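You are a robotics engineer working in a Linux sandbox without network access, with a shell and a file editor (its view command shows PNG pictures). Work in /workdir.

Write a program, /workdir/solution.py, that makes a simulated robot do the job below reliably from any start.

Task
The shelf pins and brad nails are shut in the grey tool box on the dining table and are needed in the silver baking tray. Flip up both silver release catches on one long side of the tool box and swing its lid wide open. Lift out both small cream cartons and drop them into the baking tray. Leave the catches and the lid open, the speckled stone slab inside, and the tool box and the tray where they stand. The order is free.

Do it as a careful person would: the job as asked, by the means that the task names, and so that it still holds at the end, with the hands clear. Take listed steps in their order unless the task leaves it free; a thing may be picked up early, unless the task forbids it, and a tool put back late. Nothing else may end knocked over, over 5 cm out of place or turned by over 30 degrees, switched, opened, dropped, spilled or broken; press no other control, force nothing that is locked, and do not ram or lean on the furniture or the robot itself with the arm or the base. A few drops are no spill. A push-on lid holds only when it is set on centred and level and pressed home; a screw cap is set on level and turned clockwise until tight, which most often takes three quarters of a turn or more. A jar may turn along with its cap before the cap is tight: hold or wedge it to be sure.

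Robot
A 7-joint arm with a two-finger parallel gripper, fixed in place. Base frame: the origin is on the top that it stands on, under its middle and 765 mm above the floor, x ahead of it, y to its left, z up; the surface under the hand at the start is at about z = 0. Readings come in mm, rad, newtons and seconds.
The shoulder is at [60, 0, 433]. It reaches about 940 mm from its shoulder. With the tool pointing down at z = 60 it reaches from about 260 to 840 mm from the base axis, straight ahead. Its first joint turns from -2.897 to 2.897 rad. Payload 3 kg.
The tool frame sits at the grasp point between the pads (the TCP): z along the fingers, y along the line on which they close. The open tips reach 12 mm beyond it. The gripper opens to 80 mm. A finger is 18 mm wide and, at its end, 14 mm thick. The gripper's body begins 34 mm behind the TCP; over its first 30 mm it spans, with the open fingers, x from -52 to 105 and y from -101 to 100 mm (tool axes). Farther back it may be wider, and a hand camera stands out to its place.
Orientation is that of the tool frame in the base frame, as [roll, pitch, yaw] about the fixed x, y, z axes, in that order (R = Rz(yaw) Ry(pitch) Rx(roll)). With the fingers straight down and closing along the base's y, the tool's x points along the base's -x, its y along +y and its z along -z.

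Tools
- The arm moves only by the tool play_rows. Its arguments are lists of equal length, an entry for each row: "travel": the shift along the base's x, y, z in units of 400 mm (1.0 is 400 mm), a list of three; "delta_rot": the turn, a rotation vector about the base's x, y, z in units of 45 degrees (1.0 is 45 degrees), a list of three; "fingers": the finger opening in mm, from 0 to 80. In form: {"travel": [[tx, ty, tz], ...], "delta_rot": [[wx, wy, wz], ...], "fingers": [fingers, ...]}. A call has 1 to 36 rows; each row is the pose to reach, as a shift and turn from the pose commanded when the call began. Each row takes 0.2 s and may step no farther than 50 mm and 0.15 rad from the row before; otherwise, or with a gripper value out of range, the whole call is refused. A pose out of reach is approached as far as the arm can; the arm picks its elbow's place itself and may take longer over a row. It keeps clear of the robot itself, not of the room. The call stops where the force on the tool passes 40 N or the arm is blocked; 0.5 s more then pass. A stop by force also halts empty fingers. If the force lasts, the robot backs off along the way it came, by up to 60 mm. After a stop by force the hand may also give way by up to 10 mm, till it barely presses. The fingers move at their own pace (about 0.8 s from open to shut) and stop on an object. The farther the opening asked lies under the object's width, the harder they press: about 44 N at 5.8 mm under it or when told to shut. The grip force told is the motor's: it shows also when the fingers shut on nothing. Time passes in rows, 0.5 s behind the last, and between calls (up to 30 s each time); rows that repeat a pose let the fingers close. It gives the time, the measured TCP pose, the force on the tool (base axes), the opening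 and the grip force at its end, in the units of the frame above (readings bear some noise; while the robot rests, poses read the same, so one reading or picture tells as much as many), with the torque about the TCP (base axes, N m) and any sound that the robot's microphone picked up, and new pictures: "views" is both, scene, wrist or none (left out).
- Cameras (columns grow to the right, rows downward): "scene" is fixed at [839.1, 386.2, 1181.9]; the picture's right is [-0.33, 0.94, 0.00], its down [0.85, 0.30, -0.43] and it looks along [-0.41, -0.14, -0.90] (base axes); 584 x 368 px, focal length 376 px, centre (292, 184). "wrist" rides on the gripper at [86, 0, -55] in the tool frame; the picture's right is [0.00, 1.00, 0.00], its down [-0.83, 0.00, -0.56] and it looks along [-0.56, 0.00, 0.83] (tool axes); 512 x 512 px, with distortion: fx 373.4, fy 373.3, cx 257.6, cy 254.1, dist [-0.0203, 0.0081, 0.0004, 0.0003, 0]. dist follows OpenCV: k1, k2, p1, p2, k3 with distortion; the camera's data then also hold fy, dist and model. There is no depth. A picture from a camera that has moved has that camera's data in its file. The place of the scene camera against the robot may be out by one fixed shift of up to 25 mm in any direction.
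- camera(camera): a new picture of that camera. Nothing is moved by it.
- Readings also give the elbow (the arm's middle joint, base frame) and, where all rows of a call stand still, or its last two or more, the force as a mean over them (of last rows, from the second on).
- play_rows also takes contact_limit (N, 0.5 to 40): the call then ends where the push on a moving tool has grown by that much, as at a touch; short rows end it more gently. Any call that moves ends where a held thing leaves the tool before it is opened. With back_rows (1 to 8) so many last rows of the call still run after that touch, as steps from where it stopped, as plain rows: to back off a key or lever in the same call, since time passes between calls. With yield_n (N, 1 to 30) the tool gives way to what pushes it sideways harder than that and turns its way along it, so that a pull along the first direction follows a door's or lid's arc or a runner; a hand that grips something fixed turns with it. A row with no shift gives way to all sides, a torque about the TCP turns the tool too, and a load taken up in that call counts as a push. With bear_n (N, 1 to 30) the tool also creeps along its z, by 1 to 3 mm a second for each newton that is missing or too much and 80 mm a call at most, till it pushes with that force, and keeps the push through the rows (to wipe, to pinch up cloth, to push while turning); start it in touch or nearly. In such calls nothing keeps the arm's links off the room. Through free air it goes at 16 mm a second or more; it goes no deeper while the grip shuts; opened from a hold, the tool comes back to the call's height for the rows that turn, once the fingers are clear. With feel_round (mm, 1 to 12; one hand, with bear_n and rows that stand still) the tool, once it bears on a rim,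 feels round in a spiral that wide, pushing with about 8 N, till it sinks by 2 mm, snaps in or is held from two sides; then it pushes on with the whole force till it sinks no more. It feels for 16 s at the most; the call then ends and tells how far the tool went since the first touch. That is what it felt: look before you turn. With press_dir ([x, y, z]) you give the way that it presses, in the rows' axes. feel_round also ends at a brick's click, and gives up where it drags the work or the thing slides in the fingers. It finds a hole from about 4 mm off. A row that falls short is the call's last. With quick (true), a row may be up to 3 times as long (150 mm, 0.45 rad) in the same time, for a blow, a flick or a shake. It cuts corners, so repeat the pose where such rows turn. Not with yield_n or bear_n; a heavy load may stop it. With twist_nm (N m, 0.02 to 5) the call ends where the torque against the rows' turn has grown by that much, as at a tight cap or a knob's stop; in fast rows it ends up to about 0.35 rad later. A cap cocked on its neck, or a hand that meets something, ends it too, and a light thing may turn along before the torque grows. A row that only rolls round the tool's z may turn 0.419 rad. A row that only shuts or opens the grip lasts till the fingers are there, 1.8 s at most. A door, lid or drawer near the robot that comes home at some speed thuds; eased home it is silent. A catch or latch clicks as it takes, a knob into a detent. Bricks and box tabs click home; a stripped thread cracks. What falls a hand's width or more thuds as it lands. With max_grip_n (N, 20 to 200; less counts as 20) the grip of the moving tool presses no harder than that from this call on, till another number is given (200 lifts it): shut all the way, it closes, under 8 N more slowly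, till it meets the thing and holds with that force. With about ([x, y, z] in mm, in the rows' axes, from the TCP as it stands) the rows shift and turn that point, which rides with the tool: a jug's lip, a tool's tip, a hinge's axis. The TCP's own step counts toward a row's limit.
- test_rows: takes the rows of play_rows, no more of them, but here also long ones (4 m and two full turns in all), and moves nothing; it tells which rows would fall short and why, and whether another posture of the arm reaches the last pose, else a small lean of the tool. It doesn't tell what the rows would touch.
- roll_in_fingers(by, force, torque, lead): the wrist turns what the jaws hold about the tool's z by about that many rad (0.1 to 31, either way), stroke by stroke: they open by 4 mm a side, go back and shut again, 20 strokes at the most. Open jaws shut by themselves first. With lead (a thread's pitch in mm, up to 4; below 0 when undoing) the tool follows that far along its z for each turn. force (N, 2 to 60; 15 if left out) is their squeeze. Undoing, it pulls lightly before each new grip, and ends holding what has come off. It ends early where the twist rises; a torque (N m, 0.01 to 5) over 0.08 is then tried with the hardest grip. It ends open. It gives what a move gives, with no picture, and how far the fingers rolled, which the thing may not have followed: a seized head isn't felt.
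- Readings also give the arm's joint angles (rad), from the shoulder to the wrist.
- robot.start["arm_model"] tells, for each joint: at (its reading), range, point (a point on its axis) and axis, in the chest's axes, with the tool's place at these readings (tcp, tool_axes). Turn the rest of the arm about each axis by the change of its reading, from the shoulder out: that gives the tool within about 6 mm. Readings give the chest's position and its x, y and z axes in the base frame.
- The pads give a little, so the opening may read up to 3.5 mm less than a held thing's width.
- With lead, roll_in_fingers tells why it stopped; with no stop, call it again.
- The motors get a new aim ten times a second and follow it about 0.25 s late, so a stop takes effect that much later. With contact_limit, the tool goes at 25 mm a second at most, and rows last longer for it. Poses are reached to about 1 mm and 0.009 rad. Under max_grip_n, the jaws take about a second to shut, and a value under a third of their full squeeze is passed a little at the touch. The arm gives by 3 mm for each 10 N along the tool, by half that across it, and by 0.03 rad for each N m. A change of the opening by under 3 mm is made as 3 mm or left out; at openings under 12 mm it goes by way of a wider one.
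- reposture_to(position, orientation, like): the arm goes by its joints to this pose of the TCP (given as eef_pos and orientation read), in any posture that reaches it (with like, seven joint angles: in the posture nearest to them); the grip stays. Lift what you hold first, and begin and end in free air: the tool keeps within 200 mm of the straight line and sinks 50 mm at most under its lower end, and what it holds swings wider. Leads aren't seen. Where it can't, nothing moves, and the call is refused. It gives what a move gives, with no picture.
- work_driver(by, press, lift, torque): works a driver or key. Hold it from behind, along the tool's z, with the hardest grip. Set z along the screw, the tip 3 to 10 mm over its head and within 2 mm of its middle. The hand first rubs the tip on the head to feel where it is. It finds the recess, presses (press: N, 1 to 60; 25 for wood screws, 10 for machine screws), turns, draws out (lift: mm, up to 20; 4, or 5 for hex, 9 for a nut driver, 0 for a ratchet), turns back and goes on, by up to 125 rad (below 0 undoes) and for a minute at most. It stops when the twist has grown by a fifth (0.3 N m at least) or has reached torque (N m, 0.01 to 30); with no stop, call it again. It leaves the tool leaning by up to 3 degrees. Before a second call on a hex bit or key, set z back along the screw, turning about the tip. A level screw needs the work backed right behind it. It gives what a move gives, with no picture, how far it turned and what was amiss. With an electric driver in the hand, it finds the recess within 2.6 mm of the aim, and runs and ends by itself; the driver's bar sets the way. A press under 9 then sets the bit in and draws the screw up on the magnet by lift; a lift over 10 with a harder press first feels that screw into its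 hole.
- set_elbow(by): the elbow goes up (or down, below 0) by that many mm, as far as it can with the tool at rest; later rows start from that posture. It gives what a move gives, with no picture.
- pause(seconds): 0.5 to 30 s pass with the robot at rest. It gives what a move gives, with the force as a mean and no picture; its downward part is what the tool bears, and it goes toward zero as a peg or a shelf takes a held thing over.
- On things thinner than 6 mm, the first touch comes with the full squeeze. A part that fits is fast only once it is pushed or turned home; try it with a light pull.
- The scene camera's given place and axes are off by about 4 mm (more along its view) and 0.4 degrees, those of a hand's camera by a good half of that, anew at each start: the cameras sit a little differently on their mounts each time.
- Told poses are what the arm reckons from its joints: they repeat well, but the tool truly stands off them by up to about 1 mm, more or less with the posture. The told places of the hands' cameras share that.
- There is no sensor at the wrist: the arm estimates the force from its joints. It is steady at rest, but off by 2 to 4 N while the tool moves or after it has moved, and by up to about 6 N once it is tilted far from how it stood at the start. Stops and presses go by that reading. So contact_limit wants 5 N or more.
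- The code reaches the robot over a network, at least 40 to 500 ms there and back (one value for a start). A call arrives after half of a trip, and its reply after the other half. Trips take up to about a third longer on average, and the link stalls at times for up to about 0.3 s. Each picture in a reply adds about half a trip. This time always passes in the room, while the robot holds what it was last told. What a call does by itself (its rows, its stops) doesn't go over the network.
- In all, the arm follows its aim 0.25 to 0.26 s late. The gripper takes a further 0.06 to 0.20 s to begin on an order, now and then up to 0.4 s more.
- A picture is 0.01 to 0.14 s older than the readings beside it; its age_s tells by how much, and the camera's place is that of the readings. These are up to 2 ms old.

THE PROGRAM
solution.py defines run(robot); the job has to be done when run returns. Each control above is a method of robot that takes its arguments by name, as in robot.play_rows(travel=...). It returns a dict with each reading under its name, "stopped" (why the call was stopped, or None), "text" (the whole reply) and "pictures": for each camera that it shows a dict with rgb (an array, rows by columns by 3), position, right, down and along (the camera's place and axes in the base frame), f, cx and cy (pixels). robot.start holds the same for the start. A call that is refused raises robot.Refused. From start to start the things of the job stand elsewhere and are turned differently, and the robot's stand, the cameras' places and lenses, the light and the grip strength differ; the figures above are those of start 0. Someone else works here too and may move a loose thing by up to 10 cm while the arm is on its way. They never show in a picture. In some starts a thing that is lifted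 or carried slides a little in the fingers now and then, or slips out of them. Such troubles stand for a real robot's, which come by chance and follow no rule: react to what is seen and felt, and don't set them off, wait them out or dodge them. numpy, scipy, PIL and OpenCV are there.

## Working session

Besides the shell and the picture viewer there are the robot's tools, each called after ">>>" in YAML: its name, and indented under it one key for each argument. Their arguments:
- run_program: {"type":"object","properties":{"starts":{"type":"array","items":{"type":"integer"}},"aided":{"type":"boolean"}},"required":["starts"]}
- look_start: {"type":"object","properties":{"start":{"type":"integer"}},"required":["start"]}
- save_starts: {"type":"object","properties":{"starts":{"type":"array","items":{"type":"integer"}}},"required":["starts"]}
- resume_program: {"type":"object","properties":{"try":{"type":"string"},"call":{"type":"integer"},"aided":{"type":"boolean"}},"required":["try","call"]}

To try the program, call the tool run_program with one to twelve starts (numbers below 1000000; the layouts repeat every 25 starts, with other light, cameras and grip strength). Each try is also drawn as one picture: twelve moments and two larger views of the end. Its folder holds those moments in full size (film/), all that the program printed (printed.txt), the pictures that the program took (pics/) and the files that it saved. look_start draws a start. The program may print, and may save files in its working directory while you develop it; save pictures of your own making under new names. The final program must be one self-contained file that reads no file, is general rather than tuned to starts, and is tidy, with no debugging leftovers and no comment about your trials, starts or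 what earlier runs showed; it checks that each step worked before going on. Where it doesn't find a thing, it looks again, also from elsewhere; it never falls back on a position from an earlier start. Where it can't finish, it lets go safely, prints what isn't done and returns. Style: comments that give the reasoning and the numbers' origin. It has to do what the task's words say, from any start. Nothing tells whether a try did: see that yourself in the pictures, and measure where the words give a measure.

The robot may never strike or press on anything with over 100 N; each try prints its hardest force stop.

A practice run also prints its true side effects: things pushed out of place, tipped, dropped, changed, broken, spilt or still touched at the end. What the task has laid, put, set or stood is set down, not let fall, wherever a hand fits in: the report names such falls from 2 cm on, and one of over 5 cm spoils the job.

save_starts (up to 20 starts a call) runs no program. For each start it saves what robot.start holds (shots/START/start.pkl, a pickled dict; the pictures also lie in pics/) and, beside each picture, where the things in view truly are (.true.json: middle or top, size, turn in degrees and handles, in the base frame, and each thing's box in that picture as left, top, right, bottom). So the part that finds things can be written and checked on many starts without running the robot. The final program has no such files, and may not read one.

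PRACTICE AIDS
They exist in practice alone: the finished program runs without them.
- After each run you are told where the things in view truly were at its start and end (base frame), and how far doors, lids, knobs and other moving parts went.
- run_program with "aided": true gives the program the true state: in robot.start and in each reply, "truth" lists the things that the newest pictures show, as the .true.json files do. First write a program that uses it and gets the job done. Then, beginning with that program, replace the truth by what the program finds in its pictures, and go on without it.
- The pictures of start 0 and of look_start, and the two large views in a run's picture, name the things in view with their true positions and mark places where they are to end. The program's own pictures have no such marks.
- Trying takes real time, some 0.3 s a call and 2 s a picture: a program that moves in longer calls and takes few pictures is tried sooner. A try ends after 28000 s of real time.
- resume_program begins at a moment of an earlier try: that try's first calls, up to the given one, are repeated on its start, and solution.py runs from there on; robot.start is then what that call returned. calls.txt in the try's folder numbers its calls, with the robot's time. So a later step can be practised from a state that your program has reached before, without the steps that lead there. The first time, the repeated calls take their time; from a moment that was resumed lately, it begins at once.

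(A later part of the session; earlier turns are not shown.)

View /workdir/dev/repeats_1000.png

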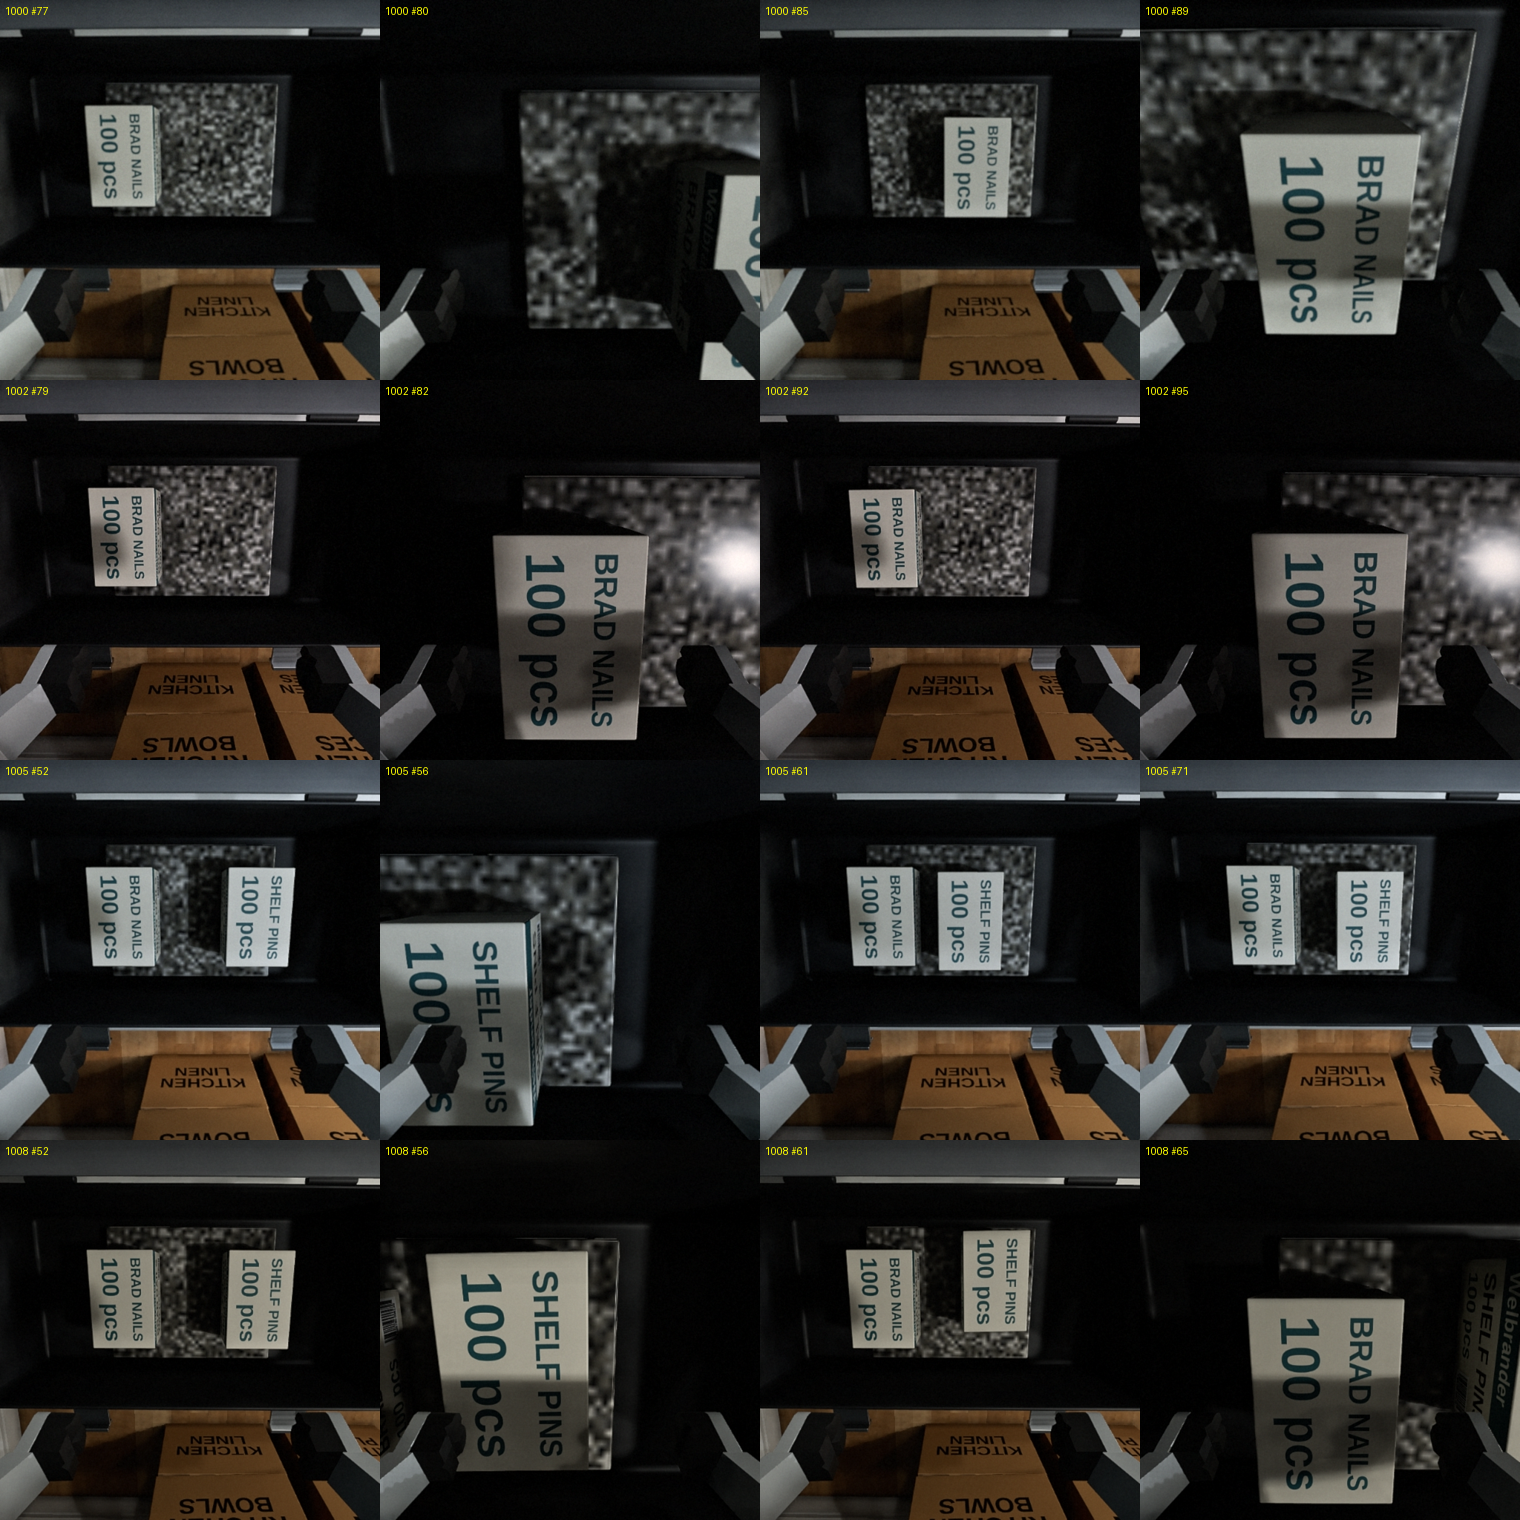

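>>> run_program:
  starts: [1012,1013,1014,1015,1016,1017,1018]

```text
start 1012: the program ran to its end; ended at 187 s after 76 calls; force stops 0; side effects: none; picture: runs/027_start1012/film.png
truly, at the start (base frame, mm): tool box left catch middle [381.0, -327.0, 115.0], turned to 0.0 degrees (shut 0.0, open 100.0); tool box right catch middle [540.0, -169.0, 115.0], turned to 0.0 degrees (shut 0.0, open 100.0); tool box lid middle [382.0, -170.0, 170.0], turned to -0.0 degrees (shut 0.0, open 105.0); baking tray middle [650.0, 251.0, 9.0], turned 109.0 degrees
truly, at the end (base frame, mm): tool box left catch middle [391.0, -336.0, 78.0], turned to 100.0 degrees (shut 0.0, open 100.0); tool box right catch middle [549.0, -178.0, 78.0], turned to 100.0 degrees (shut 0.0, open 100.0); tool box lid middle [258.0, -46.0, 213.0], turned to 105.0 degrees (shut 0.0, open 105.0); shelf pin box middle [635.0, 332.0, 34.0], turned -41.0 degrees; baking tray middle [650.0, 251.0, 9.0], turned 109.0 degrees; brad nail box middle [639.0, 185.0, 34.0], turned -26.0 degrees; tool box middle [381.0, -168.0, 62.0], turned 45.0 degrees
truly, parts that move: tool box left catch turns from 0 (shut) to 100 (open) degrees: 0 at the start, 0 to 100 on the way, 100 at the end; tool box right catch turns from 0 (shut) to 100 (open) degrees: 0 at the start, 0 to 100 on the way, 100 at the end; tool box lid turns from 0 (shut) to 105 (open) degrees: -0 at the start, -0 to 105 on the way, 105 at the end
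Done: the catches and the lid are open, and both cartons are in the tray.

start 1013: the program ran to its end; ended at 178 s after 81 calls; force stops 0; side effects: none; picture: runs/027_start1013/film.png
truly, at the start (base frame, mm): tool box left catch middle [525.0, 38.0, 115.0], turned to 0.0 degrees (shut 0.0, open 100.0); tool box right catch middle [525.0, 262.0, 115.0], turned to 0.0 degrees (shut 0.0, open 100.0); tool box lid middle [414.0, 150.0, 170.0], turned to -0.0 degrees (shut 0.0, open 105.0); baking tray middle [335.0, 604.0, 9.0], turned 19.0 degrees
truly, at the end (base frame, mm): tool box left catch middle [538.0, 36.0, 78.0], turned to 100.0 degrees (shut 0.0, open 100.0); tool box right catch middle [538.0, 260.0, 78.0], turned to 100.0 degrees (shut 0.0, open 100.0); tool box lid middle [239.0, 149.0, 213.0], turned to 105.0 degrees (shut 0.0, open 105.0); shelf pin box middle [229.0, 597.0, 34.0], turned 18.0 degrees; baking tray middle [335.0, 604.0, 9.0], turned 19.0 degrees; brad nail box middle [437.0, 606.0, 34.0], turned 19.0 degrees; tool box middle [412.0, 149.0, 62.0], turned 90.0 degrees
truly, parts that move: tool box left catch turns from 0 (shut) to 100 (open) degrees: 0 at the start, 0 to 100 on the way, 100 at the end; tool box right catch turns from 0 (shut) to 100 (open) degrees: 0 at the start, 0 to 100 on the way, 100 at the end; tool box lid turns from 0 (shut) to 105 (open) degrees: -0 at the start, -0 to 105 on the way, 105 at the end
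Done: the catches and the lid are open, and both cartons are in the tray.

start 1014: the program ran to its end; ended at 246 s after 103 calls; force stops 0; side effects: none; picture: runs/027_start1014/film.png
truly, at the start (base frame, mm): tool box left catch middle [603.0, 173.0, 115.0], turned to 0.0 degrees (shut 0.0, open 100.0); tool box right catch middle [603.0, 397.0, 115.0], turned to 0.0 degrees (shut 0.0, open 100.0); tool box lid middle [492.0, 285.0, 170.0], turned to -0.0 degrees (shut 0.0, open 105.0); baking tray middle [341.0, 634.0, 9.0], turned 180.0 degrees
truly, at the end (base frame, mm): tool box left catch middle [616.0, 174.0, 78.0], turned to 100.0 degrees (shut 0.0, open 100.0); tool box right catch middle [616.0, 398.0, 78.0], turned to 100.0 degrees (shut 0.0, open 100.0); tool box lid middle [317.0, 285.0, 213.0], turned to 105.0 degrees (shut 0.0, open 105.0); shelf pin box middle [264.0, 692.0, 34.0], turned 179.0 degrees; baking tray middle [341.0, 634.0, 9.0], turned 180.0 degrees; brad nail box middle [223.0, 587.0, 34.0], turned 90.0 degrees; tool box middle [491.0, 286.0, 62.0], turned 90.0 degrees
truly, parts that move: tool box left catch turns from 0 (shut) to 100 (open) degrees: 0 at the start, 0 to 100 on the way, 100 at the end; tool box right catch turns from 0 (shut) to 100 (open) degrees: 0 at the start, 0 to 100 on the way, 100 at the end; tool box lid turns from 0 (shut) to 105 (open) degrees: -0 at the start, -0 to 105 on the way, 105 at the end
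Done: the catches and the lid are open, and both cartons are in the tray.

start 1015: the program ran to its end; ended at 156 s after 75 calls; force stops 0; side effects: none; picture: runs/027_start1015/film.png
truly, at the start (base frame, mm): tool box left catch middle [528.0, 38.0, 115.0], turned to 0.0 degrees (shut 0.0, open 100.0); tool box right catch middle [528.0, 262.0, 115.0], turned to 0.0 degrees (shut 0.0, open 100.0); tool box lid middle [417.0, 150.0, 170.0], turned to -0.0 degrees (shut 0.0, open 105.0); baking tray middle [294.0, 569.0, 9.0], turned 179.0 degrees
truly, at the end (base frame, mm): tool box left catch middle [541.0, 37.0, 78.0], turned to 100.0 degrees (shut 0.0, open 100.0); tool box right catch middle [541.0, 261.0, 78.0], turned to 100.0 degrees (shut 0.0, open 100.0); tool box lid middle [242.0, 149.0, 213.0], turned to 105.0 degrees (shut 0.0, open 105.0); shelf pin box middle [197.0, 613.0, 34.0], turned -1.0 degrees; baking tray middle [294.0, 569.0, 9.0], turned 179.0 degrees; brad nail box middle [336.0, 566.0, 34.0], turned 89.0 degrees; tool box middle [415.0, 149.0, 62.0], turned 90.0 degrees
truly, parts that move: tool box left catch turns from 0 (shut) to 100 (open) degrees: 0 at the start, 0 to 100 on the way, 100 at the end; tool box right catch turns from 0 (shut) to 100 (open) degrees: 0 at the start, 0 to 100 on the way, 100 at the end; tool box lid turns from 0 (shut) to 105 (open) degrees: -0 at the start, -0 to 105 on the way, 105 at the end
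Done: the catches and the lid are open, and both cartons are in the tray.

start 1016: the program ran to its end; ended at 175 s after 83 calls; force stops 0; side effects: none; picture: runs/027_start1016/film.png
truly, at the start (base frame, mm): tool box left catch middle [653.0, -45.0, 115.0], turned to 0.0 degrees (shut 0.0, open 100.0); tool box right catch middle [653.0, 179.0, 115.0], turned to 0.0 degrees (shut 0.0, open 100.0); tool box lid middle [542.0, 67.0, 170.0], turned to -0.0 degrees (shut 0.0, open 105.0); baking tray middle [264.0, 595.0, 9.0], turned 3.0 degrees
truly, at the end (base frame, mm): tool box left catch middle [666.0, -44.0, 78.0], turned to 100.0 degrees (shut 0.0, open 100.0); tool box right catch middle [666.0, 180.0, 78.0], turned to 100.0 degrees (shut 0.0, open 100.0); tool box lid middle [367.0, 67.0, 213.0], turned to 105.0 degrees (shut 0.0, open 105.0); shelf pin box middle [186.0, 576.0, 34.0], turned 3.0 degrees; baking tray middle [264.0, 595.0, 9.0], turned 3.0 degrees; brad nail box middle [345.0, 599.0, 34.0], turned 3.0 degrees; tool box middle [540.0, 68.0, 62.0], turned 90.0 degrees
truly, parts that move: tool box left catch turns from 0 (shut) to 100 (open) degrees: 0 at the start, 0 to 100 on the way, 100 at the end; tool box right catch turns from 0 (shut) to 100 (open) degrees: 0 at the start, 0 to 100 on the way, 100 at the end; tool box lid turns from 0 (shut) to 105 (open) degrees: -0 at the start, -0 to 105 on the way, 105 at the end
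Done: the catches and the lid are open, and both cartons are in the tray.

start 1017: the program ran to its end; ended at 184 s after 77 calls; force stops 0; side effects: none; picture: runs/027_start1017/film.png
truly, at the start (base frame, mm): tool box left catch middle [638.0, 38.0, 115.0], turned to 0.0 degrees (shut 0.0, open 100.0); tool box right catch middle [638.0, 262.0, 115.0], turned to 0.0 degrees (shut 0.0, open 100.0); tool box lid middle [527.0, 150.0, 170.0], turned to -0.0 degrees (shut 0.0, open 105.0); baking tray middle [470.0, 658.0, 9.0], turned -99.0 degrees
truly, at the end (base frame, mm): tool box left catch middle [650.0, 36.0, 78.0], turned to 100.0 degrees (shut 0.0, open 100.0); tool box right catch middle [651.0, 260.0, 78.0], turned to 100.0 degrees (shut 0.0, open 100.0); tool box lid middle [352.0, 149.0, 213.0], turned to 105.0 degrees (shut 0.0, open 105.0); shelf pin box middle [459.0, 677.0, 34.0], turned 171.0 degrees; baking tray middle [470.0, 658.0, 9.0], turned -99.0 degrees; brad nail box middle [411.0, 561.0, 34.0], turned 81.0 degrees; tool box middle [525.0, 149.0, 62.0], turned 90.0 degrees
truly, parts that move: tool box left catch turns from 0 (shut) to 100 (open) degrees: 0 at the start, 0 to 100 on the way, 100 at the end; tool box right catch turns from 0 (shut) to 100 (open) degrees: 0 at the start, 0 to 100 on the way, 100 at the end; tool box lid turns from 0 (shut) to 105 (open) degrees: -0 at the start, -0 to 105 on the way, 105 at the end
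Done: the catches and the lid are open, and both cartons are in the tray.

start 1018: the program ran to its end; ended at 173 s after 74 calls; force stops 0; side effects: none; picture: runs/027_start1018/film.png
truly, at the start (base frame, mm): tool box left catch middle [653.0, -35.0, 115.0], turned to 0.0 degrees (shut 0.0, open 100.0); tool box right catch middle [653.0, 189.0, 115.0], turned to 0.0 degrees (shut 0.0, open 100.0); tool box lid middle [542.0, 77.0, 170.0], turned to -0.0 degrees (shut 0.0, open 105.0); baking tray middle [503.0, 578.0, 9.0], turned -95.0 degrees
truly, at the end (base frame, mm): tool box left catch middle [665.0, -37.0, 78.0], turned to 100.0 degrees (shut 0.0, open 100.0); tool box right catch middle [666.0, 187.0, 78.0], turned to 100.0 degrees (shut 0.0, open 100.0); tool box lid middle [367.0, 76.0, 213.0], turned to 105.0 degrees (shut 0.0, open 105.0); shelf pin box middle [478.0, 619.0, 34.0], turned -36.0 degrees; baking tray middle [503.0, 578.0, 9.0], turned -95.0 degrees; brad nail box middle [496.0, 473.0, 34.0], turned 85.0 degrees; tool box middle [540.0, 75.0, 62.0], turned 90.0 degrees
truly, parts that move: tool box left catch turns from 0 (shut) to 100 (open) degrees: 0 at the start, 0 to 100 on the way, 100 at the end; tool box right catch turns from 0 (shut) to 100 (open) degrees: 0 at the start, 0 to 100 on the way, 100 at the end; tool box lid turns from 0 (shut) to 105 (open) degrees: -0 at the start, -0 to 105 on the way, 105 at the end
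Done: the catches and the lid are open, and both cartons are in the tray.
```

>>> run_program:
  starts: [1019,1020,1021,1022,1023,1024]

```text
start 1019: the program ran to its end; ended at 175 s after 77 calls; force stops 0; side effects: none; picture: runs/028_start1019/film.png
truly, at the start (base frame, mm): tool box left catch middle [565.0, 38.0, 115.0], turned to 0.0 degrees (shut 0.0, open 100.0); tool box right catch middle [565.0, 262.0, 115.0], turned to 0.0 degrees (shut 0.0, open 100.0); tool box lid middle [454.0, 150.0, 170.0], turned to -0.0 degrees (shut 0.0, open 105.0); baking tray middle [285.0, 710.0, 9.0], turned 179.0 degrees
truly, at the end (base frame, mm): tool box left catch middle [578.0, 38.0, 78.0], turned to 100.0 degrees (shut 0.0, open 100.0); tool box right catch middle [578.0, 262.0, 78.0], turned to 100.0 degrees (shut 0.0, open 100.0); tool box lid middle [279.0, 150.0, 213.0], turned to 105.0 degrees (shut 0.0, open 105.0); shelf pin box middle [205.0, 680.0, 34.0], turned -2.0 degrees; baking tray middle [285.0, 710.0, 9.0], turned 179.0 degrees; brad nail box middle [367.0, 674.0, 34.0], turned 163.0 degrees; tool box middle [452.0, 150.0, 62.0], turned 90.0 degrees
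truly, parts that move: tool box left catch turns from 0 (shut) to 100 (open) degrees: 0 at the start, 0 to 100 on the way, 100 at the end; tool box right catch turns from 0 (shut) to 100 (open) degrees: 0 at the start, 0 to 100 on the way, 100 at the end; tool box lid turns from 0 (shut) to 105 (open) degrees: -0 at the start, -0 to 105 on the way, 105 at the end
Done: the catches and the lid are open, and both cartons are in the tray.

start 1020: the program ran to its end; ended at 188 s after 93 calls; force stops 0; side effects: none; picture: runs/028_start1020/film.png
truly, at the start (base frame, mm): tool box left catch middle [653.0, 87.0, 115.0], turned to 0.0 degrees (shut 0.0, open 100.0); tool box right catch middle [653.0, 311.0, 115.0], turned to 0.0 degrees (shut 0.0, open 100.0); tool box lid middle [542.0, 199.0, 170.0], turned to -0.0 degrees (shut 0.0, open 105.0); baking tray middle [516.0, 649.0, 9.0], turned -1.0 degrees
truly, at the end (base frame, mm): tool box left catch middle [665.0, 87.0, 78.0], turned to 100.0 degrees (shut 0.0, open 100.0); tool box right catch middle [666.0, 311.0, 78.0], turned to 100.0 degrees (shut 0.0, open 100.0); tool box lid middle [367.0, 200.0, 213.0], turned to 105.0 degrees (shut 0.0, open 105.0); shelf pin box middle [417.0, 691.0, 34.0], turned 179.0 degrees; baking tray middle [516.0, 649.0, 9.0], turned -1.0 degrees; brad nail box middle [394.0, 588.0, 34.0], turned 89.0 degrees; tool box middle [540.0, 199.0, 62.0], turned 90.0 degrees
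truly, parts that move: tool box left catch turns from 0 (shut) to 100 (open) degrees: 0 at the start, 0 to 100 on the way, 100 at the end; tool box right catch turns from 0 (shut) to 100 (open) degrees: 0 at the start, 0 to 100 on the way, 100 at the end; tool box lid turns from 0 (shut) to 105 (open) degrees: -0 at the start, -0 to 105 on the way, 105 at the end
Done: the catches and the lid are open, and both cartons are in the tray.

start 1021: the program ran to its end; ended at 169 s after 74 calls; force stops 0; side effects: none; picture: runs/028_start1021/film.png
truly, at the start (base frame, mm): tool box left catch middle [383.0, -329.0, 115.0], turned to 0.0 degrees (shut 0.0, open 100.0); tool box right catch middle [541.0, -170.0, 115.0], turned to 0.0 degrees (shut 0.0, open 100.0); tool box lid middle [383.0, -171.0, 170.0], turned to -0.0 degrees (shut 0.0, open 105.0); baking tray middle [668.0, 165.0, 9.0], turned 49.0 degrees
truly, at the end (base frame, mm): tool box left catch middle [392.0, -338.0, 78.0], turned to 100.0 degrees (shut 0.0, open 100.0); tool box right catch middle [550.0, -180.0, 78.0], turned to 100.0 degrees (shut 0.0, open 100.0); tool box lid middle [259.0, -48.0, 213.0], turned to 105.0 degrees (shut 0.0, open 105.0); shelf pin box middle [708.0, 232.0, 34.0], turned -41.0 degrees; baking tray middle [668.0, 165.0, 9.0], turned 49.0 degrees; brad nail box middle [627.0, 117.0, 34.0], turned -40.0 degrees; tool box middle [382.0, -170.0, 62.0], turned 45.0 degrees
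truly, parts that move: tool box left catch turns from 0 (shut) to 100 (open) degrees: 0 at the start, 0 to 100 on the way, 100 at the end; tool box right catch turns from 0 (shut) to 100 (open) degrees: 0 at the start, 0 to 100 on the way, 100 at the end; tool box lid turns from 0 (shut) to 105 (open) degrees: -0 at the start, -0 to 105 on the way, 105 at the end
Done: the catches and the lid are open, and both cartons are in the tray.

start 1022: the program ran to its end; ended at 156 s after 75 calls; force stops 0; side effects: none; picture: runs/028_start1022/film.png
truly, at the start (base frame, mm): tool box left catch middle [527.0, 38.0, 115.0], turned to 0.0 degrees (shut 0.0, open 100.0); tool box right catch middle [527.0, 262.0, 115.0], turned to 0.0 degrees (shut 0.0, open 100.0); tool box lid middle [416.0, 150.0, 170.0], turned to -0.0 degrees (shut 0.0, open 105.0); baking tray middle [354.0, 585.0, 9.0], turned 83.0 degrees
truly, at the end (base frame, mm): tool box left catch middle [540.0, 39.0, 78.0], turned to 100.0 degrees (shut 0.0, open 100.0); tool box right catch middle [540.0, 263.0, 78.0], turned to 100.0 degrees (shut 0.0, open 100.0); tool box lid middle [241.0, 151.0, 213.0], turned to 105.0 degrees (shut 0.0, open 105.0); shelf pin box middle [380.0, 660.0, 34.0], turned 158.0 degrees; baking tray middle [354.0, 585.0, 9.0], turned 83.0 degrees; brad nail box middle [307.0, 546.0, 34.0], turned 83.0 degrees; tool box middle [414.0, 151.0, 62.0], turned 90.0 degrees
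truly, parts that move: tool box left catch turns from 0 (shut) to 100 (open) degrees: 0 at the start, 0 to 100 on the way, 100 at the end; tool box right catch turns from 0 (shut) to 100 (open) degrees: 0 at the start, 0 to 100 on the way, 100 at the end; tool box lid turns from 0 (shut) to 105 (open) degrees: -0 at the start, -0 to 105 on the way, 105 at the end
Done: the catches and the lid are open, and both cartons are in the tray.

start 1023: the program ran to its end; ended at 175 s after 86 calls; force stops 0; side effects: none; picture: runs/028_start1023/film.png
truly, at the start (base frame, mm): tool box left catch middle [543.0, 38.0, 115.0], turned to 0.0 degrees (shut 0.0, open 100.0); tool box right catch middle [543.0, 262.0, 115.0], turned to 0.0 degrees (shut 0.0, open 100.0); tool box lid middle [432.0, 150.0, 170.0], turned to -0.0 degrees (shut 0.0, open 105.0); baking tray middle [359.0, 613.0, 9.0], turned 42.0 degrees
truly, at the end (base frame, mm): tool box left catch middle [556.0, 37.0, 78.0], turned to 100.0 degrees (shut 0.0, open 100.0); tool box right catch middle [556.0, 261.0, 78.0], turned to 100.0 degrees (shut 0.0, open 100.0); tool box lid middle [257.0, 150.0, 213.0], turned to 105.0 degrees (shut 0.0, open 105.0); shelf pin box middle [384.0, 611.0, 34.0], turned 117.0 degrees; baking tray middle [359.0, 613.0, 9.0], turned 42.0 degrees; brad nail box middle [264.0, 564.0, 34.0], turned 42.0 degrees; tool box middle [430.0, 149.0, 62.0], turned 90.0 degrees
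truly, parts that move: tool box left catch turns from 0 (shut) to 100 (open) degrees: 0 at the start, 0 to 100 on the way, 100 at the end; tool box right catch turns from 0 (shut) to 100 (open) degrees: 0 at the start, 0 to 100 on the way, 100 at the end; tool box lid turns from 0 (shut) to 105 (open) degrees: -0 at the start, -0 to 105 on the way, 105 at the end
Done: the catches and the lid are open, and both cartons are in the tray.

start 1024: the program ran to its end; ended at 179 s after 84 calls; force stops 0; side effects: none; picture: runs/028_start1024/film.png
truly, at the start (base frame, mm): tool box left catch middle [653.0, 76.0, 115.0], turned to 0.0 degrees (shut 0.0, open 100.0); tool box right catch middle [653.0, 300.0, 115.0], turned to 0.0 degrees (shut 0.0, open 100.0); tool box lid middle [542.0, 188.0, 170.0], turned to -0.0 degrees (shut 0.0, open 105.0); baking tray middle [363.0, 694.0, 9.0], turned -16.0 degrees
truly, at the end (base frame, mm): tool box left catch middle [665.0, 74.0, 78.0], turned to 100.0 degrees (shut 0.0, open 100.0); tool box right catch middle [666.0, 298.0, 78.0], turned to 100.0 degrees (shut 0.0, open 100.0); tool box lid middle [367.0, 187.0, 213.0], turned to 105.0 degrees (shut 0.0, open 105.0); shelf pin box middle [259.0, 688.0, 34.0], turned -16.0 degrees; baking tray middle [363.0, 694.0, 9.0], turned -16.0 degrees; brad nail box middle [395.0, 650.0, 34.0], turned 149.0 degrees; tool box middle [540.0, 187.0, 62.0], turned 90.0 degrees
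truly, parts that move: tool box left catch turns from 0 (shut) to 100 (open) degrees: 0 at the start, 0 to 100 on the way, 100 at the end; tool box right catch turns from 0 (shut) to 100 (open) degrees: 0 at the start, 0 to 100 on the way, 100 at the end; tool box lid turns from 0 (shut) to 105 (open) degrees: -0 at the start, -0 to 105 on the way, 105 at the end
Done: the catches and the lid are open, and both cartons are in the tray.
```

```bash
cd /workdir && for d in runs/027_start* runs/028_start*; do echo "== $d $(wc -l < $d/calls.txt)"; awk '{printf "%s", ($4=="camera"?"C":($4=="play_rows"?"p":($4=="set_elbow"?"E":"?")))} END{print ""}' $d/calls.txt; ls $d/pics | grep png | sed 's/.png//; s/_wrist/w/; s/_scene/s/' | tr '\n' ' '; echo; done
```

```text
== runs/027_start1012 76
CpCppCppppppppCppppppppCppppppppppCCpCpCppCppppppEpppppCpCppCppppppEpppppCpC
000s 000w 001s 003w 007w 019w 031w 046w 047s 050w 053w 057w 073w 076w 080w 096w 099w 
== runs/027_start1013 81
CpCppCppppppppCppppppppCppppppppppCCpCpCppCpppppEpppppCpCppCpppCppCpppppEpppppCpC
000s 000w 001s 003w 007w 019w 031w 045w 046s 049w 051w 055w 071w 073w 077w 081w 085w 099w 102w 
== runs/027_start1014 103
CpCppCppppppppCppppppppCppppppppppCCpCpCppCpppppppCppCpppCpppppppCppCppppppEpppppCppCppCppppppEpppppCpC
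000s 000w 001s 003w 008w 020w 032w 047w 048s 051w 053w 057w 067w 071w 076w 085w 089w 106w 110w 113w 129w 131w 
== runs/027_start1015 75
CpCppCppppppppCppppppppCppppppppppCCpCpCppCpppppEpppppCpCppCppppppEpppppCpC
000s 000w 001s 003w 007w 019w 030w 045w 046s 049w 051w 055w 070w 073w 076w 092w 095w 
== runs/027_start1016 83
CpCppCppppppppCppppppppCppppppppppCCpCpCppCppppppEpppppCpCppCpppCppCppppppEpppppCpC
000s 000w 001s 003w 007w 019w 031w 046w 047s 050w 052w 056w 072w 075w 078w 083w 087w 102w 105w 
== runs/027_start1017 77
CpCppCppppppppCppppppppCppppppppppCCppCppCppCpppppEpppppCpCppCpppppEpppppCppC
000s 000w 001s 003w 007w 019w 031w 046w 047s 051w 055w 059w 074w 077w 080w 095w 099w 
== runs/027_start1018 74
CpCppCppppppppCppppppppCppppppppppCCpCpCppCpppppEpppppCpCppCpppppEpppppCpC
000s 000w 001s 003w 007w 019w 031w 045w 046s 049w 051w 055w 070w 073w 076w 091w 094w 
== runs/028_start1019 77
CpCppCppppppppCppppppppCppppppppppCCpCpCppCppppppEpppppCpCppCppppppEpppppCppC
000s 000w 001s 003w 007w 019w 031w 045w 046s 049w 052w 056w 072w 075w 079w 095w 099w 
== runs/028_start1020 93
CpCppCppppppppCppppppppCppppppppppCCppCpCppCpppCpppppppCppCppppppEpppppCppCppCpppppEpppppCppC
000s 000w 001s 003w 007w 019w 031w 045w 046s 050w 053w 057w 061w 071w 075w 091w 095w 098w 113w 117w 
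== runs/028_start1021 74
CpCppCppppppppCppppppppCppppppppppCCpCpCppCpppppEpppppCpCppCpppppEpppppCpC
000s 000w 001s 003w 007w 019w 031w 045w 046s 049w 051w 055w 070w 073w 077w 092w 095w 
== runs/028_start1022 75
CpCppCppppppppCppppppppCppppppppppCCpCpCppCpppppEpppppCpCppCppppppEpppppCpC
000s 000w 001s 003w 007w 019w 031w 045w 046s 049w 051w 055w 070w 073w 076w 092w 095w 
== runs/028_start1023 86
CpCppCppppppppCppppppppCppppppppppCCpCpCppCpppppEpppppCpCppCpppppppCppCppppppEpppppCpC
000s 000w 001s 003w 007w 018w 031w 045w 046s 049w 051w 055w 071w 073w 077w 086w 090w 106w 108w 
== runs/028_start1024 84
CpCppCppppppppCppppppppCppppppppppCCppCppCppCpppppEpppppCpCppCpppCppCpppppEpppppCppC
000s 000w 001s 003w 008w 020w 032w 047w 048s 052w 056w 060w 075w 078w 081w 086w 089w 104w 108w 
```

View /workdir/runs/027_start1014/film.png

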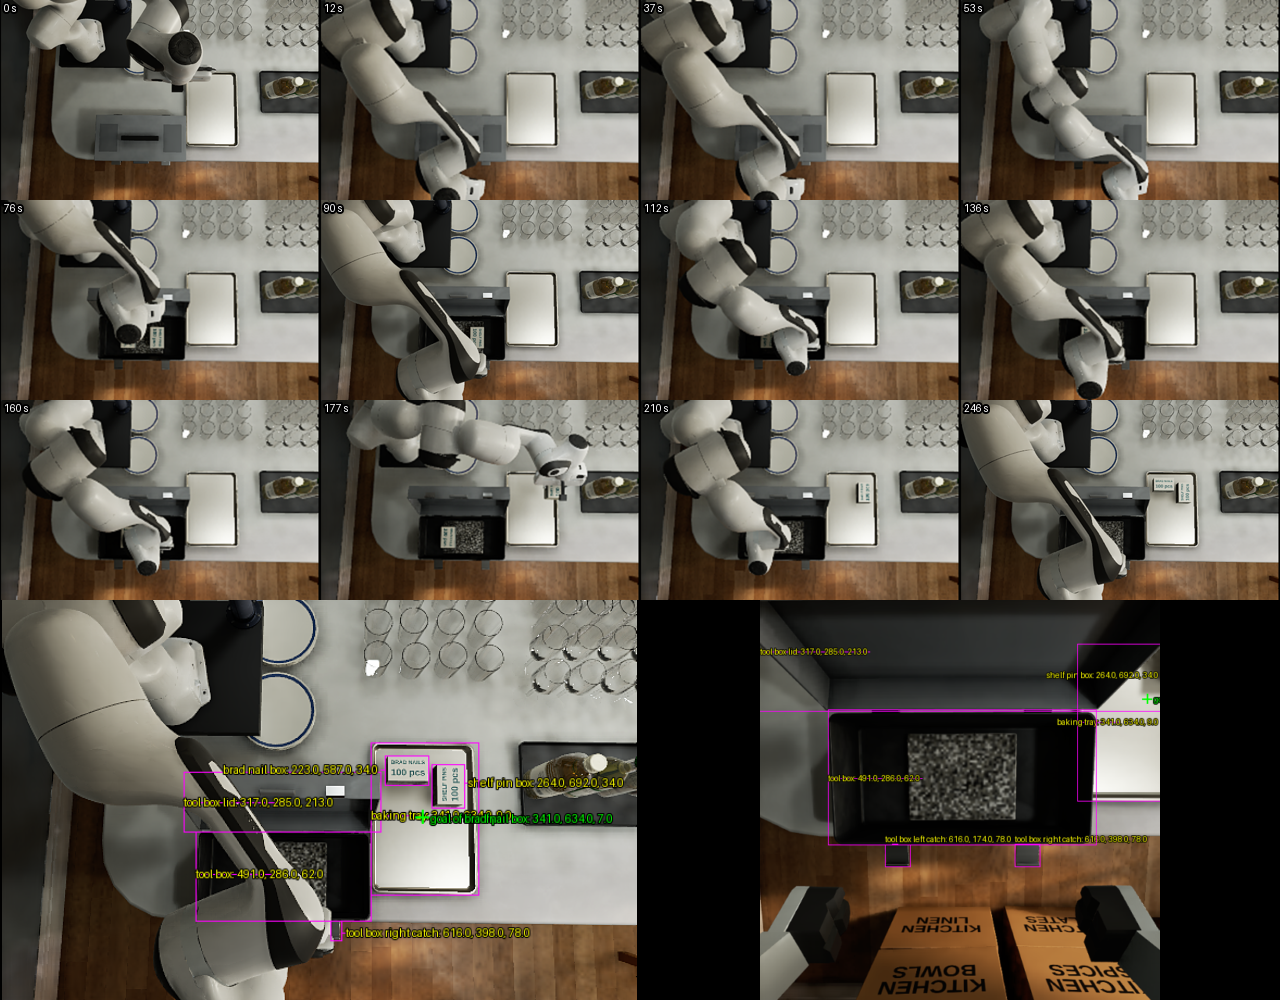

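```bash
cd /workdir && python3 - <<'E'
from PIL import Image, ImageDraw
import glob
rows = [(1013,[73,77,81,85]),(1014,[53,57,67,71,76,85]),(1016,[75,78,83,87]),(1020,[53,57,61,71,75]),(1023,[73,77,86,90]),(1024,[78,81,86,89])]
W=260
im=Image.new('RGB',(6*W,6*W))
for r,(s,ids) in enumerate(rows):
    d=glob.glob(f'runs/02[78]_start{s}')[0]
    for c,i in enumerate(ids):
        p=Image.open(f'{d}/pics/{i:03d}_wrist.png').convert('RGB').resize((W,W))
        ImageDraw.Draw(p).text((5,5),f'{s} #{i}',fill=(255,255,0))
        im.paste(p,(c*W,r*W))
im.save('dev/repeats_1012.png')
E
md5sum solution.py dev/main.py; grep -nE "open\(|truth|pickle|np\.load|imread|imwrite|\.save" solution.py
```

```text
0b4c96ccd1e999841b0b2a86d3c29d0f  solution.py
0b4c96ccd1e999841b0b2a86d3c29d0f  dev/main.py
751:    def swing_open(self, part, v, begin=0):
787:                step = self.swing_open(CATCH_SWING, v, begin=step if step < SWING_STEPS else 0)
799:            self.swing_open(LID_SWING, 0)
```

View /workdir/dev/repeats_1012.png

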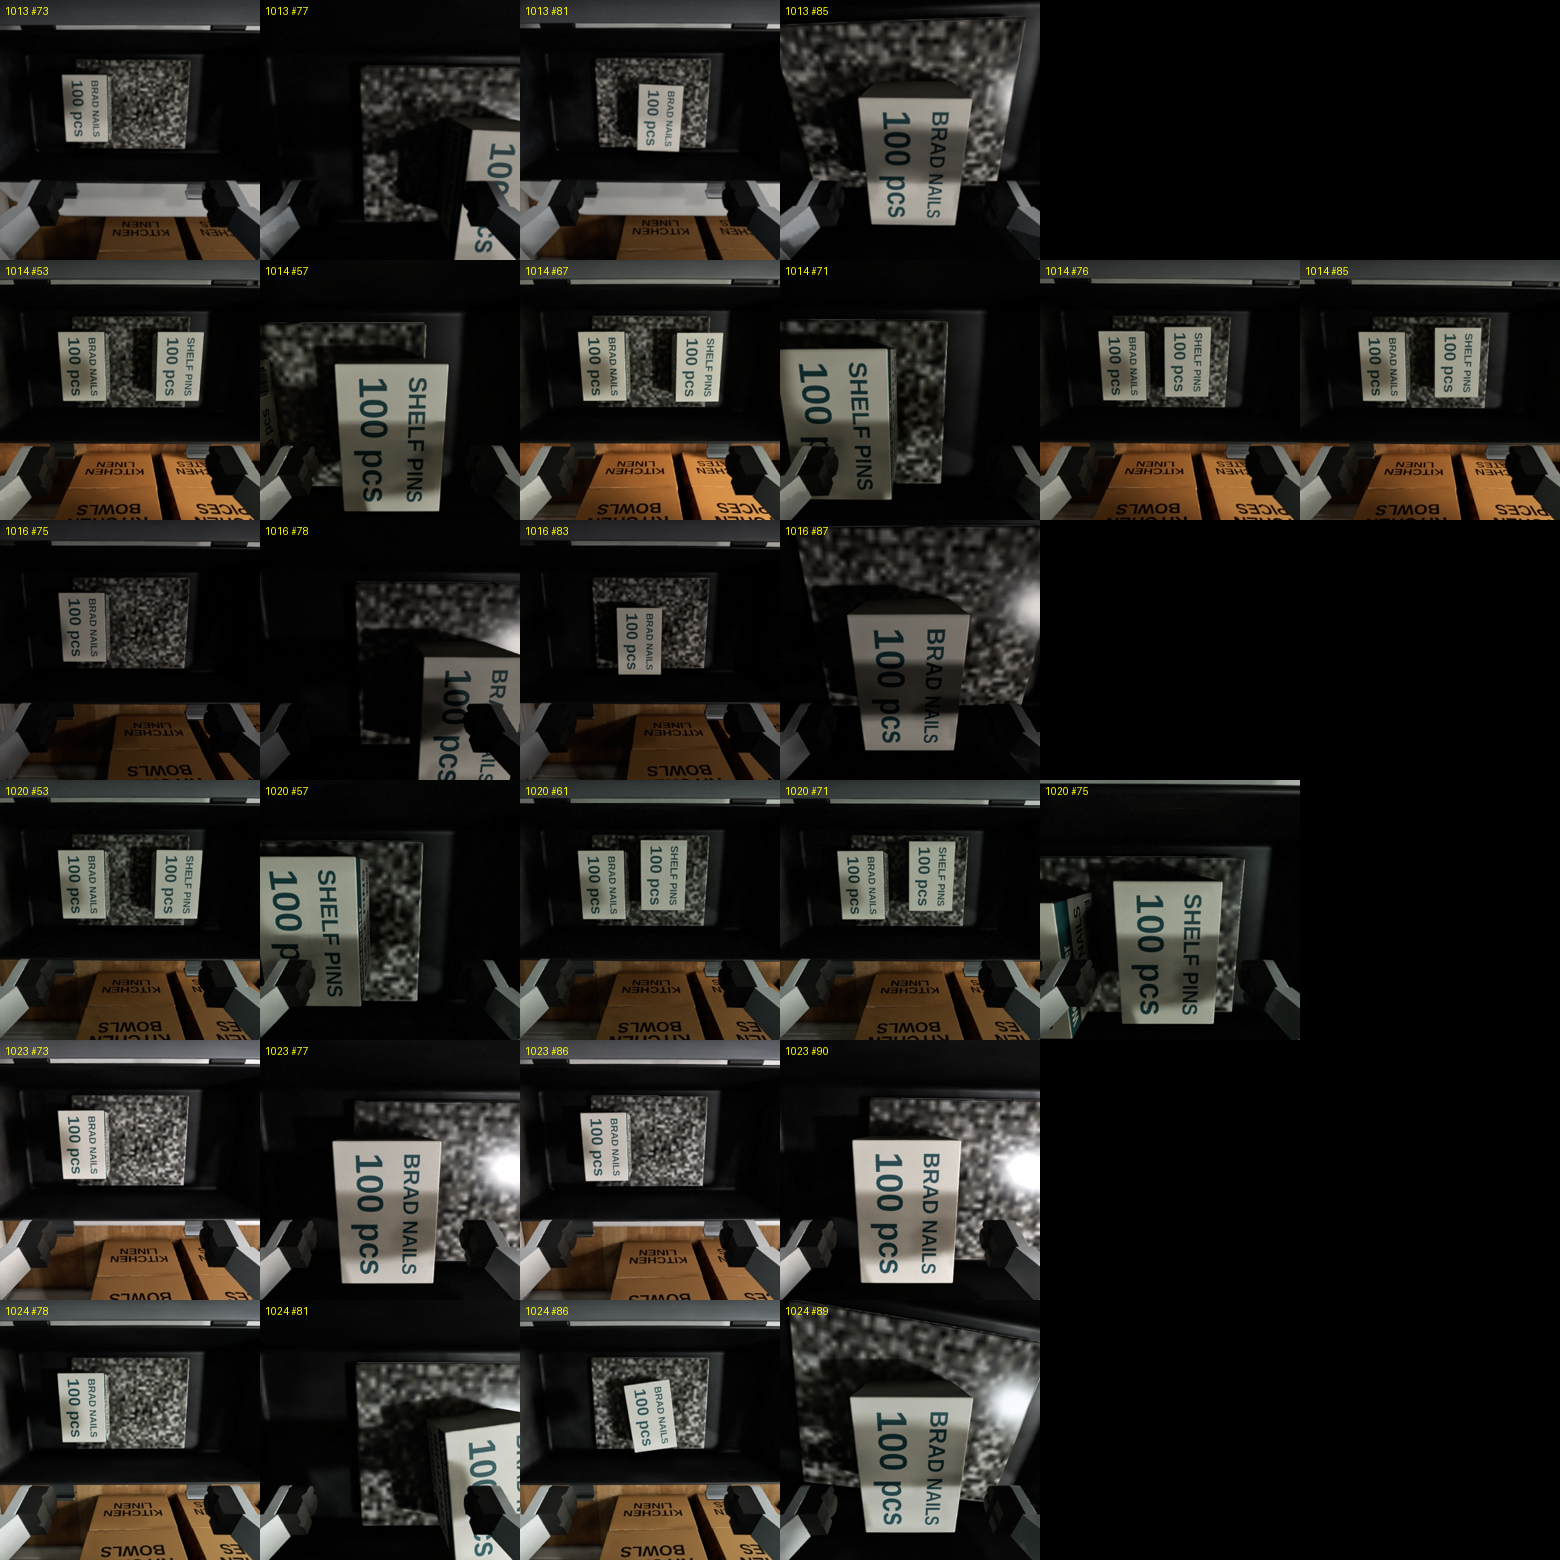

